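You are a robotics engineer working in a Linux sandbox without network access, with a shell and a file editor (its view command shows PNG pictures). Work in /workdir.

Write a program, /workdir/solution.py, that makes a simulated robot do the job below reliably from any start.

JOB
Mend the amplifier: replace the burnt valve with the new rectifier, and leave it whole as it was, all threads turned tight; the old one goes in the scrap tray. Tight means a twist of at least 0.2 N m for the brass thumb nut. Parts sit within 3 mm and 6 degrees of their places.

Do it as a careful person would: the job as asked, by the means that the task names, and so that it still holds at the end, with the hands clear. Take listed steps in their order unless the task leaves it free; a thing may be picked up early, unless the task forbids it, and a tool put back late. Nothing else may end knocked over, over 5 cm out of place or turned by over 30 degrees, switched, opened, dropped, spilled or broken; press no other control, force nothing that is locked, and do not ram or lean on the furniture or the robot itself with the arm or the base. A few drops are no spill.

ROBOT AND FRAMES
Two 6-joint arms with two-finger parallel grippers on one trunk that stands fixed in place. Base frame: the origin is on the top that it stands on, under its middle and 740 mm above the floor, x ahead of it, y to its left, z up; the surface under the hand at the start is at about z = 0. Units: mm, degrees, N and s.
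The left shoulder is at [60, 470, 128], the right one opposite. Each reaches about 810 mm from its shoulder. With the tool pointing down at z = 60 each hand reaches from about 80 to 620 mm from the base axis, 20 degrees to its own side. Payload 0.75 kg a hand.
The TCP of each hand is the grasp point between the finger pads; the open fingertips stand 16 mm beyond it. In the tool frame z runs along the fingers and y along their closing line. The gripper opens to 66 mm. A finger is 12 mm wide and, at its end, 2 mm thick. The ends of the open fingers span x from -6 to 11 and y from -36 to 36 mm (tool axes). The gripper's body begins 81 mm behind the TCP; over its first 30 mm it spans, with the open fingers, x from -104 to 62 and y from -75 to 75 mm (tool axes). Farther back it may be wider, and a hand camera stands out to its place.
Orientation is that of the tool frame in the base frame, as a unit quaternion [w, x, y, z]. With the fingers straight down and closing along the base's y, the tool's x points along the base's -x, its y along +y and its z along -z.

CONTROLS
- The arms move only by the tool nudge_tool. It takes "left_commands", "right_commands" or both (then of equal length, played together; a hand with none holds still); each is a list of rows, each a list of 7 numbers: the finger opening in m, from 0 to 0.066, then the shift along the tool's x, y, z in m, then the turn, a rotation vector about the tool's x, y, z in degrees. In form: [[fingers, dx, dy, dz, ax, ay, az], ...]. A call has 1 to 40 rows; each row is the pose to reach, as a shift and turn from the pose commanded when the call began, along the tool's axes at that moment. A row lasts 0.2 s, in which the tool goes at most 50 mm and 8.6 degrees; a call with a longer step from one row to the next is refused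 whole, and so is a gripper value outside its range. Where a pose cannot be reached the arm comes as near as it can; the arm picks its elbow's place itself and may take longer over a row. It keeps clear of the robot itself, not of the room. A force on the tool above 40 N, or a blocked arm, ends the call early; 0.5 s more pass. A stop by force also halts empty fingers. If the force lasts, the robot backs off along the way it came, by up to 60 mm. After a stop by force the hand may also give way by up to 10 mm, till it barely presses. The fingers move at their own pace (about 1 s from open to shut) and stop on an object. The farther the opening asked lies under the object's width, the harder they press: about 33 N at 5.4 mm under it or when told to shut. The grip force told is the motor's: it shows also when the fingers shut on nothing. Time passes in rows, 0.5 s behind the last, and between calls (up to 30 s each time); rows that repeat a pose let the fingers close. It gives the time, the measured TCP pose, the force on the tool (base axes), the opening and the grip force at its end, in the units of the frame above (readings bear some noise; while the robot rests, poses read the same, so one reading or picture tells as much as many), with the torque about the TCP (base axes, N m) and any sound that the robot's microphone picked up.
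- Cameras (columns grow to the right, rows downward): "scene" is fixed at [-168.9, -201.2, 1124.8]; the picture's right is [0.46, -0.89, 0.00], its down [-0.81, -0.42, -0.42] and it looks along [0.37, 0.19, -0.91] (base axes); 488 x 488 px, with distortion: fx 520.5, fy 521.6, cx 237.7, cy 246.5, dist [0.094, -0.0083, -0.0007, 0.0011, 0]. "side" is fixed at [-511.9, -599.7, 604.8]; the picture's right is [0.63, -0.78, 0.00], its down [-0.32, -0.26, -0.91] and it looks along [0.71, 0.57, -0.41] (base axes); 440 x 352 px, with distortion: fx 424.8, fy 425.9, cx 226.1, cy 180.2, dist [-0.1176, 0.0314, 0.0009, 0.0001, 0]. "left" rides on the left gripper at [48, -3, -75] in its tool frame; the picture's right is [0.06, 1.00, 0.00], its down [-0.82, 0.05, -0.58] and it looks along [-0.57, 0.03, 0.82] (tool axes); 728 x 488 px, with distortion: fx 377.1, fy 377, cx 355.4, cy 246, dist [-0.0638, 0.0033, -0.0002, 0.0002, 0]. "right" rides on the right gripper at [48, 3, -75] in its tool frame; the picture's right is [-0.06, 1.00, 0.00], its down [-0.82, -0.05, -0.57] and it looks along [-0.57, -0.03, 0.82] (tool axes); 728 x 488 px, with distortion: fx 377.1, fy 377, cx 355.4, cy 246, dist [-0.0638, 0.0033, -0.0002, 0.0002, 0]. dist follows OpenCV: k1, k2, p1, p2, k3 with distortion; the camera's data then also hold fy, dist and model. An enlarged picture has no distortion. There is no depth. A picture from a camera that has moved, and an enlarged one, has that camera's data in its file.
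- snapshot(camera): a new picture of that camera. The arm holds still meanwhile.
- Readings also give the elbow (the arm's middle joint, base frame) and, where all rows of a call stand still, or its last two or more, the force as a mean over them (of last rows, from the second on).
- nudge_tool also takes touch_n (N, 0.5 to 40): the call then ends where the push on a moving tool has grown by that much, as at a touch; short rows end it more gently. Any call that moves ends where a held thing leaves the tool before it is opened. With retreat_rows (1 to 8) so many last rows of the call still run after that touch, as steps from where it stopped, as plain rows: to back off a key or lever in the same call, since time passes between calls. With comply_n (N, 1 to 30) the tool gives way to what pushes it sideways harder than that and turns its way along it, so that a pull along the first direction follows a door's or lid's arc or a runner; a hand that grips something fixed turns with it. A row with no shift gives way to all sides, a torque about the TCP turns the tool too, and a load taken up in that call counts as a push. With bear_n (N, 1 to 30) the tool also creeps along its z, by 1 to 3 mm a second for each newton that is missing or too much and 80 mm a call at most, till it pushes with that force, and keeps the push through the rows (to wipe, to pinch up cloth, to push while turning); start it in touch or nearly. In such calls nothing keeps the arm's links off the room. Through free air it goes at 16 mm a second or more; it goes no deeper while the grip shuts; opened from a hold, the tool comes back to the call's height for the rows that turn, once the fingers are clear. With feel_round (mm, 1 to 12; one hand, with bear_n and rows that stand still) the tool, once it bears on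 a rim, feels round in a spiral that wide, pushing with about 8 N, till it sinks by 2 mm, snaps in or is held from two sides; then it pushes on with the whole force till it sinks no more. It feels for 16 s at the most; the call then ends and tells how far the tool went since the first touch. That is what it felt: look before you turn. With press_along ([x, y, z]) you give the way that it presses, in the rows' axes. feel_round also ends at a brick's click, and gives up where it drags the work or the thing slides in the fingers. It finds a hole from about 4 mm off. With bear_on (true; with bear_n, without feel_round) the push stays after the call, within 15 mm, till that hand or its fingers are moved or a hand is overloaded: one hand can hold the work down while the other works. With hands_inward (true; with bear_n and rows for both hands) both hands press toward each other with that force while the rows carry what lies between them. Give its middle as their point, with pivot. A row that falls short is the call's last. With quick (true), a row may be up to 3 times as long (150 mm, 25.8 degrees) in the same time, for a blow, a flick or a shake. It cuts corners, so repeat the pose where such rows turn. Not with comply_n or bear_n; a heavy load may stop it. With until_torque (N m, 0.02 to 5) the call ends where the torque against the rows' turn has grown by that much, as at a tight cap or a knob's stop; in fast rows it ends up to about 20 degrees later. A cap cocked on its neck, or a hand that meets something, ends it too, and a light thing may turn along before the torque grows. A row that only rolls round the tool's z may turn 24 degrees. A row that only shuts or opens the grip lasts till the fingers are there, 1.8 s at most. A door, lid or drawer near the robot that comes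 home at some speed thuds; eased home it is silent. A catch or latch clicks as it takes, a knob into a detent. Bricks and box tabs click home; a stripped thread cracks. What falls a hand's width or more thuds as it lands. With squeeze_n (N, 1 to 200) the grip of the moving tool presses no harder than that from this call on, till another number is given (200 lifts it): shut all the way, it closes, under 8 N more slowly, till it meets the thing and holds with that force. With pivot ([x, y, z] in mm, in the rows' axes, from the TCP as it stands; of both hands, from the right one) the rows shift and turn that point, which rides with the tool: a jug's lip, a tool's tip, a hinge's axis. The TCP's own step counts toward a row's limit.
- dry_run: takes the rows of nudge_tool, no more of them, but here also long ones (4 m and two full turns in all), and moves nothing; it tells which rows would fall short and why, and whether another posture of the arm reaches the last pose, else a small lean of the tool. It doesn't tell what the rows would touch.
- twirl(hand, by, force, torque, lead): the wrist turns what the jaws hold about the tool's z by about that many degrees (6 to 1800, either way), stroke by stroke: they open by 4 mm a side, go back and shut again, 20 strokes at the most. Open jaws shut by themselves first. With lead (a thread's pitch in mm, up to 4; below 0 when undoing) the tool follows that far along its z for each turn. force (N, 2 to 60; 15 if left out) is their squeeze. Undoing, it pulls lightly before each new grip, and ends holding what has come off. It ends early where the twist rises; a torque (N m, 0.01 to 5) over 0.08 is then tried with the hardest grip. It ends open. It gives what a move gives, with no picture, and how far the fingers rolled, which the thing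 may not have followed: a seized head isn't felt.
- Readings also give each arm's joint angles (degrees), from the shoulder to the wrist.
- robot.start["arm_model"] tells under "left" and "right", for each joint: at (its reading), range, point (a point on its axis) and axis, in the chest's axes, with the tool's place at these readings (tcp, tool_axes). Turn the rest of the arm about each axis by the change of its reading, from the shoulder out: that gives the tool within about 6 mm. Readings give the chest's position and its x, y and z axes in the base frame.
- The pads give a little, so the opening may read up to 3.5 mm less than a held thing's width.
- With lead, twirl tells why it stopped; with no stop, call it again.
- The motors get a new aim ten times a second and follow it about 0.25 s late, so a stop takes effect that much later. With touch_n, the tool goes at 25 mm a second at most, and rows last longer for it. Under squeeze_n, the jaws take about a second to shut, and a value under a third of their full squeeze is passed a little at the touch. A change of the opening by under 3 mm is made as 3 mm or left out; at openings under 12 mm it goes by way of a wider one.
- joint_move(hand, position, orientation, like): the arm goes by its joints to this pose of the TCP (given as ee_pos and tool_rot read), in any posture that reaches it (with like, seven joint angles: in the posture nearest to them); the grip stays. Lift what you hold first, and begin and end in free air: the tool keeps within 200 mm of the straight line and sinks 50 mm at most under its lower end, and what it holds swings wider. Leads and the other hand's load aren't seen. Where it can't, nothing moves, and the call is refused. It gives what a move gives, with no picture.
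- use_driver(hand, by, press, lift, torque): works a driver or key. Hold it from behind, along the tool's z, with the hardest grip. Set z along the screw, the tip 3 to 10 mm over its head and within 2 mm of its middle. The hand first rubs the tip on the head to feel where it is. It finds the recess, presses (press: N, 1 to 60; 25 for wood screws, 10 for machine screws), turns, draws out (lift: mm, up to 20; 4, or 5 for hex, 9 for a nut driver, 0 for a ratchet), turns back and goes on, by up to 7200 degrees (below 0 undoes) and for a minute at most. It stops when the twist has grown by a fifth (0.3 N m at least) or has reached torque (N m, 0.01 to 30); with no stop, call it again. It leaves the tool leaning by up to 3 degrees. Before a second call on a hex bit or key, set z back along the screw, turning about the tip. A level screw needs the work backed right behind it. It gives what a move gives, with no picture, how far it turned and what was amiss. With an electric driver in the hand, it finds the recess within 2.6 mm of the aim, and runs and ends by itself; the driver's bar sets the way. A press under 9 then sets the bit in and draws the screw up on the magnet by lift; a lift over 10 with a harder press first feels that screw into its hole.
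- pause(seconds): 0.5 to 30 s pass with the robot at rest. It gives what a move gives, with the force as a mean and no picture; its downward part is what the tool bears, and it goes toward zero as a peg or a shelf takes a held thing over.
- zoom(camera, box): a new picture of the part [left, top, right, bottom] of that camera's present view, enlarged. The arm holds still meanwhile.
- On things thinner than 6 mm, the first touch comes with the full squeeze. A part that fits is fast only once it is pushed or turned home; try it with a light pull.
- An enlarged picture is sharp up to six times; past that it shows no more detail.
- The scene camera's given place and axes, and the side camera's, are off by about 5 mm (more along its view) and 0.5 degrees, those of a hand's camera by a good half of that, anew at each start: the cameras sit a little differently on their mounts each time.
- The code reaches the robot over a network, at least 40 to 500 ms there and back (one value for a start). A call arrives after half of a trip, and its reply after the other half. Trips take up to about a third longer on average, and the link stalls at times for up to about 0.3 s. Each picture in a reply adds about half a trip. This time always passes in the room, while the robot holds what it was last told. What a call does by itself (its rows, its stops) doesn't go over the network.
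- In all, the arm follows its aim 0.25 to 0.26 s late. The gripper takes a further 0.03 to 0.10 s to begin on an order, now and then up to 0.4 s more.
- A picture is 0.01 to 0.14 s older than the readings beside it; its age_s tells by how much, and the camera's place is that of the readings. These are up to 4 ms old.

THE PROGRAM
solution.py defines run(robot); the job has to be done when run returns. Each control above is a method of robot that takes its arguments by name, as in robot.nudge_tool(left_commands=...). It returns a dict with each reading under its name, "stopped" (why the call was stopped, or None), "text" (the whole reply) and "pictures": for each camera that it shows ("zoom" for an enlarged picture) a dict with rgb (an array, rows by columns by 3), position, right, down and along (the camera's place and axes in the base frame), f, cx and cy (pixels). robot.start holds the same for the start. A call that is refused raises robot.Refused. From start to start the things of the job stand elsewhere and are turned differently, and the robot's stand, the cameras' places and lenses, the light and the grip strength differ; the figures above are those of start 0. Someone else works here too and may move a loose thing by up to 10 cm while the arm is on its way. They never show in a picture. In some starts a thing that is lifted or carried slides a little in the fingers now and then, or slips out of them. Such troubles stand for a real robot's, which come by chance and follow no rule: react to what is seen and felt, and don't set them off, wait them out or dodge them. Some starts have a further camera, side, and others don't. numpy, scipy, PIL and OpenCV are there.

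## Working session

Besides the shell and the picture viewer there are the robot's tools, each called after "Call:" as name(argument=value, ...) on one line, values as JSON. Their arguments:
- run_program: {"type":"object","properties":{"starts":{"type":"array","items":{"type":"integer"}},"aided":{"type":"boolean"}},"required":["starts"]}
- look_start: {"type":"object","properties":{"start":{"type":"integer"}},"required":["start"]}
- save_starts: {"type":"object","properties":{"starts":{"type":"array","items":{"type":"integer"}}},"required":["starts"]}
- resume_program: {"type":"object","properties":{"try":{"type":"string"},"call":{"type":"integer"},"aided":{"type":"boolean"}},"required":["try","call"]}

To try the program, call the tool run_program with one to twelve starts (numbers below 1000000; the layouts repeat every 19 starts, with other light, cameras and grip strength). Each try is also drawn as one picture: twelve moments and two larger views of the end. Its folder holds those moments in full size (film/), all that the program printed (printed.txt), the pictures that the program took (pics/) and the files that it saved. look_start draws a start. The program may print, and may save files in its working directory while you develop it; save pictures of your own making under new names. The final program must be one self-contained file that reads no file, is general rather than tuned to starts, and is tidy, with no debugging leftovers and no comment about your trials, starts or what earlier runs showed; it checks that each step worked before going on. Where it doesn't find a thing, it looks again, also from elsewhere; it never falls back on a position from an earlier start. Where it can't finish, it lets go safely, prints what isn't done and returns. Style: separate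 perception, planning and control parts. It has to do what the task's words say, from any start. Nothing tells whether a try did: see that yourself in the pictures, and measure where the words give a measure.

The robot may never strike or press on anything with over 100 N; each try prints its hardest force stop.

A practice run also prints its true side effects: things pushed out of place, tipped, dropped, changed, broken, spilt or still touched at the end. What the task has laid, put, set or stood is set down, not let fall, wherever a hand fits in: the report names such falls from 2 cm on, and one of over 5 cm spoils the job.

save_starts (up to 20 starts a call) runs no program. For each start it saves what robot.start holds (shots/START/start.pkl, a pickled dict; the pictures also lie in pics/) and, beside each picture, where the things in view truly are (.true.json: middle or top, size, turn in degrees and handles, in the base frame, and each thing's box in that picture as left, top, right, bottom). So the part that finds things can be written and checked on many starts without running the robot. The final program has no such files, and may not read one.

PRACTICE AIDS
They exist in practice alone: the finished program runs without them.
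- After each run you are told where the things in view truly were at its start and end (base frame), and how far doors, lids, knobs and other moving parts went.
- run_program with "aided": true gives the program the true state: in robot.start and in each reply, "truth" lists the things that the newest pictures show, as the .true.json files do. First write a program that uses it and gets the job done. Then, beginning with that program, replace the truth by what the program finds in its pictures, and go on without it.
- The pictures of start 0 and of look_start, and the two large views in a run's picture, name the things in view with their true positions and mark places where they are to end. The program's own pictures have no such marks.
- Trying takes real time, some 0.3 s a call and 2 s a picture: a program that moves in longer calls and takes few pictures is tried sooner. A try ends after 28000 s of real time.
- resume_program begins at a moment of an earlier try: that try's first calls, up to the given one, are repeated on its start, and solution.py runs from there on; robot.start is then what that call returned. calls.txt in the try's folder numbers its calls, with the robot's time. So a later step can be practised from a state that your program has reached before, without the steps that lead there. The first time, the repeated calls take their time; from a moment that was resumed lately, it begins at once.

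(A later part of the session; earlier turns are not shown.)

View /workdir/runs/055_start1026/film.png

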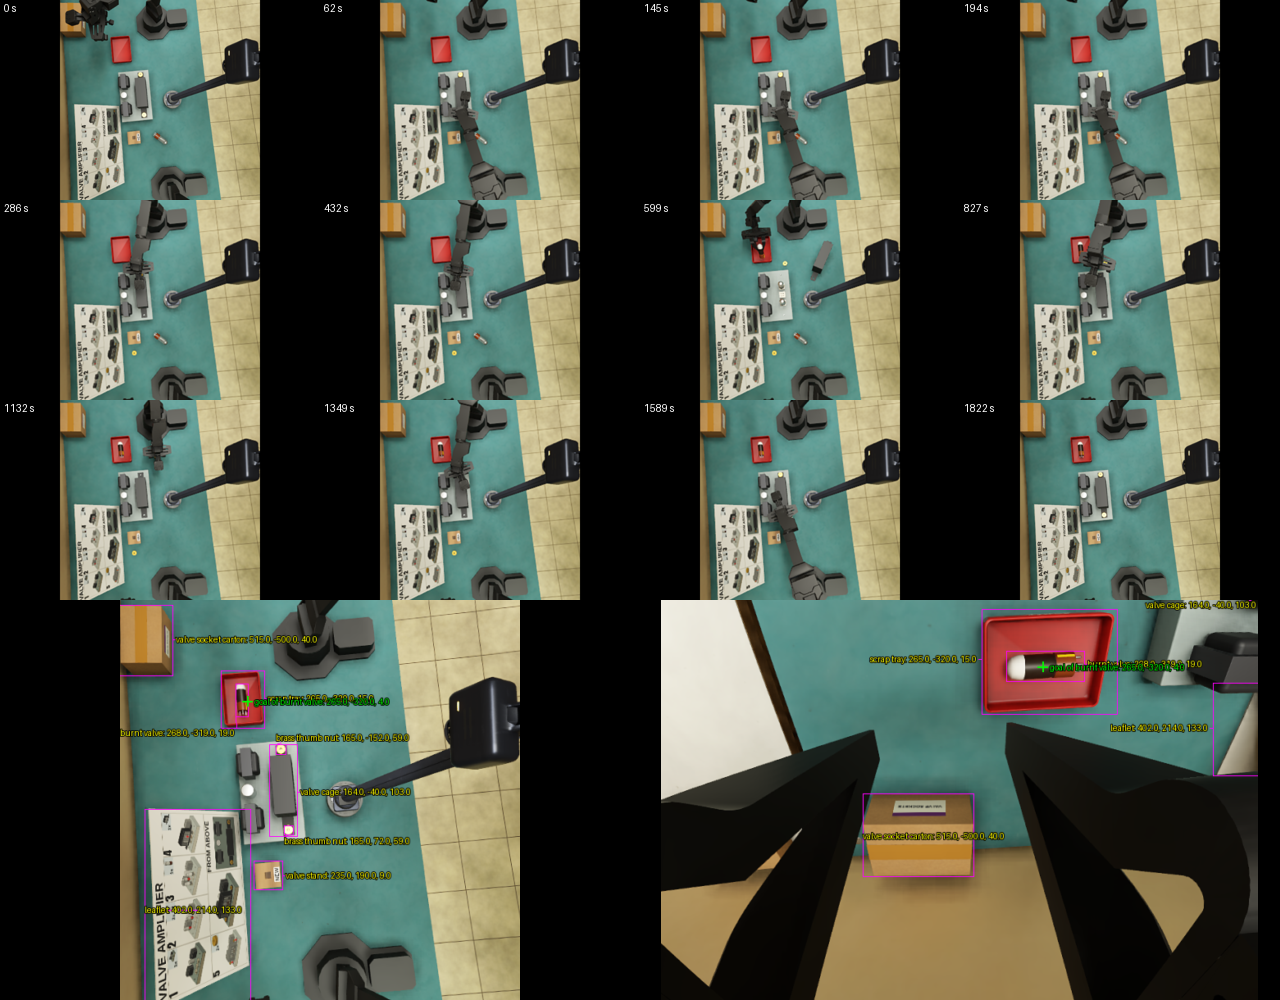

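```bash
cd /workdir && for d in runs/055_start10*; do echo "== $d"; cat $d/printed.txt; done; echo; grep -n -i -E "trial|earlier run|debug|TODO|start [0-9]|tried|in practice|XXX" solution.py | head; echo; grep -n "^import\|^from" solution.py; grep -n "print(" solution.py; grep -n "^# ---\|^# ===" solution.py | head -30
```

```text
== runs/055_start1022
The right thumb nut is tight: 0.30 N m.
The left thumb nut is tight: 0.31 N m.
== runs/055_start1023
The right thumb nut is tight: 0.30 N m.
Mishap: the left thumb nut has slipped out of the fingers.
The left thumb nut is tight: 0.31 N m.
== runs/055_start1024
The right thumb nut is tight: 0.28 N m.
Mishap: the left thumb nut sits askew in the fingers.
The left thumb nut is tight: 0.33 N m.
== runs/055_start1025
The right thumb nut is tight: 0.32 N m.
The left thumb nut is tight: 0.31 N m.
== runs/055_start1026
Mishap: the right thumb nut has slipped out of the fingers.
Mishap: the right thumb nut does not come to lie right way up.
The right thumb nut is tight: 0.33 N m.
The left thumb nut is tight: 0.30 N m.
== runs/055_start1027
Mishap: the rectifier has slipped out of the fingers.
The right thumb nut is tight: 0.30 N m.
The left thumb nut is tight: 0.35 N m.
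== runs/055_start1028
The right thumb nut is tight: 0.30 N m.
The left thumb nut is tight: 0.34 N m.
== runs/055_start1029
The right thumb nut is tight: 0.34 N m.
The left thumb nut is tight: 0.47 N m.
== runs/055_start1030
The right thumb nut is tight: 0.27 N m.
The left thumb nut is tight: 0.26 N m.
== runs/055_start1031
The right thumb nut is tight: 0.33 N m.
The left thumb nut is tight: 0.27 N m.
== runs/055_start1032
Mishap: the rectifier has slipped out of the fingers.
The right thumb nut is tight: 0.39 N m.
The left thumb nut is tight: 0.34 N m.
== runs/055_start1033
The right thumb nut is tight: 0.31 N m.
The left thumb nut is tight: 0.35 N m.


7:import contextlib
8:import copy
9:import itertools
11:import cv2
12:import numpy as np
13:from scipy.spatial.transform import Rotation
2061:                print(f"Mishap: {mishap}.")
2386:        print(f"The {nut.name} is tight: {twist:.2f} N m.")
2700:            print(f"Stopped: {trouble}. Not done: {'; '.join(name for name, _ in steps[number:])}.")
2703:        print("Not done: take the hands clear.")
26:# ======================================================================================
28:# ======================================================================================
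144:# ======================================================================================
146:# ======================================================================================
505:# ======================================================================================
507:# ======================================================================================
699:# ======================================================================================
701:# ======================================================================================
1049:# ======================================================================================
1051:# ======================================================================================
1253:# ======================================================================================
1255:# ======================================================================================
1514:# ======================================================================================
1516:# ======================================================================================
1817:# ======================================================================================
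1819:# ======================================================================================
2074:# ======================================================================================
2076:# ======================================================================================
```

```bash
cd /workdir && ls runs/055_start1027 && sed -n 1,40p solution.py && tail -70 solution.py
```

```text
calls.txt
film
film.png
pics
printed.txt
solution.py
"""Replace the burnt rectifier valve of an amplifier with two soft, loosely calibrated arms.

Units are mm, degrees, N and N m.  Poses are 4 x 4 matrices.  Unless said otherwise they
are given in the bench frame: it is fixed to the amplifier, with its origin on the mat
under the middle socket, x toward the transformers, y along the valves and z up.
"""
import contextlib
import copy
import itertools

import cv2
import numpy as np
from scipy.spatial.transform import Rotation


class Trouble(Exception):
    """A step that could not be done."""


def needed(found, what):
    if found is None:
        raise Trouble(f"found no {what}")
    return found


# ======================================================================================
# Geometry
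# ======================================================================================

EX, EY, EZ = np.eye(3)


def unit(v):
    v = np.asarray(v, float)
    return v / (np.linalg.norm(v, axis=-1, keepdims=True) + 1e-12)


def turn(vector):
    """The rotation matrix of a rotation vector."""
    return cv2.Rodrigues(np.radians(np.asarray(vector, float)))[0]
        for _ in range(14):
            arm = next((arm for arm in self.arms if arm.load is valve), None)
            if arm is None:
                arm = self.alone(min(self.arms, key=lambda arm: np.linalg.norm(valve.middle - arm.shoulder + 60 * EY)))
                if valve.lost:
                    self.search(arm, valve)
                elif self.in_socket(valve) and valve.pose[2, 3] < self.seat[2, 3] + 4:
                    self.amplifier.valves.add(self.socket)
                    self.room.take(valve.name)
                    return self.note_valves()
                elif not valve.upright:
                    self.take_lying(arm, valve, True)
                elif not valve.keyed:
                    self.find_stripe(arm, valve)
                else:
                    self.take_standing(arm, valve)
                    arm.move(shifted(arm.pose, 25 * EZ), pace=10.0)
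            elif valve.keyed:
                self.plug_in(arm)
                self.let_go(arm, 36)
                arm.move(shifted(arm.pose, 50 * EZ), pace=10.0)
                self.spot(valve, self.look_at(arm, self.seat[:3, 3] + 30 * EZ, 200, -20, True))
            else:
                self.stand_up(arm)
        raise Trouble("the rectifier is not in its socket")

    def stand_up(self, arm):
        """Stand the held rectifier on its pins; if this grip does not allow it, lay it where another will."""
        place = standing_place(arm, self.room, self.mat)
        if place is not None:
            return self.set_down(arm, place, 60, 70)
        spots = mat_spots(self.room, self.mat, arm.shoulder, 450, 70)
        spots = sorted(spots, key=lambda spot: abs(np.linalg.norm((spot - arm.shoulder)[:2]) - 350))[:12]
        self.lay_down(arm, [(spot, bearing(arm.shoulder - spot) + swing) for swing in (0, 45, -45) for spot in spots])
        self.spot(self.rectifier, self.sight(arm))

    # ---- the end

    def put_away(self, arm):
        if arm.load is self.cage:
            self.take_cage_off()
        elif isinstance(arm.load, Nut):
            self.park_nut(arm)
        elif arm.load is not None:
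            self.stand_up(arm)

    def leave(self):
        """Put down whatever a hand still holds, and take the hands clear; tells whether they are."""
        for arm in self.arms:
            with contextlib.suppress(Trouble):
                self.persist(lambda: self.put_away(arm), 2)
            with contextlib.suppress(Trouble):
                if arm.load is not None:
                    self.put_down_here(arm)
            with contextlib.suppress(Trouble):
                self.persist(lambda: self.rest(arm), 3)
        return all(arm.resting for arm in self.arms)


def run(robot):
    repair = Repair(robot)
    steps = repair.steps()
    for number, (_, action) in enumerate(steps):
        try:
            repair.persist(action)
        except Trouble as trouble:
            print(f"Stopped: {trouble}. Not done: {'; '.join(name for name, _ in steps[number:])}.")
            break
    if not repair.leave():
        print("Not done: take the hands clear.")
```

```bash
cd /workdir && cmp solution.py runs/055_start1027/solution.py && echo "same file as the one tried"
```

```text
same file as the one tried
```

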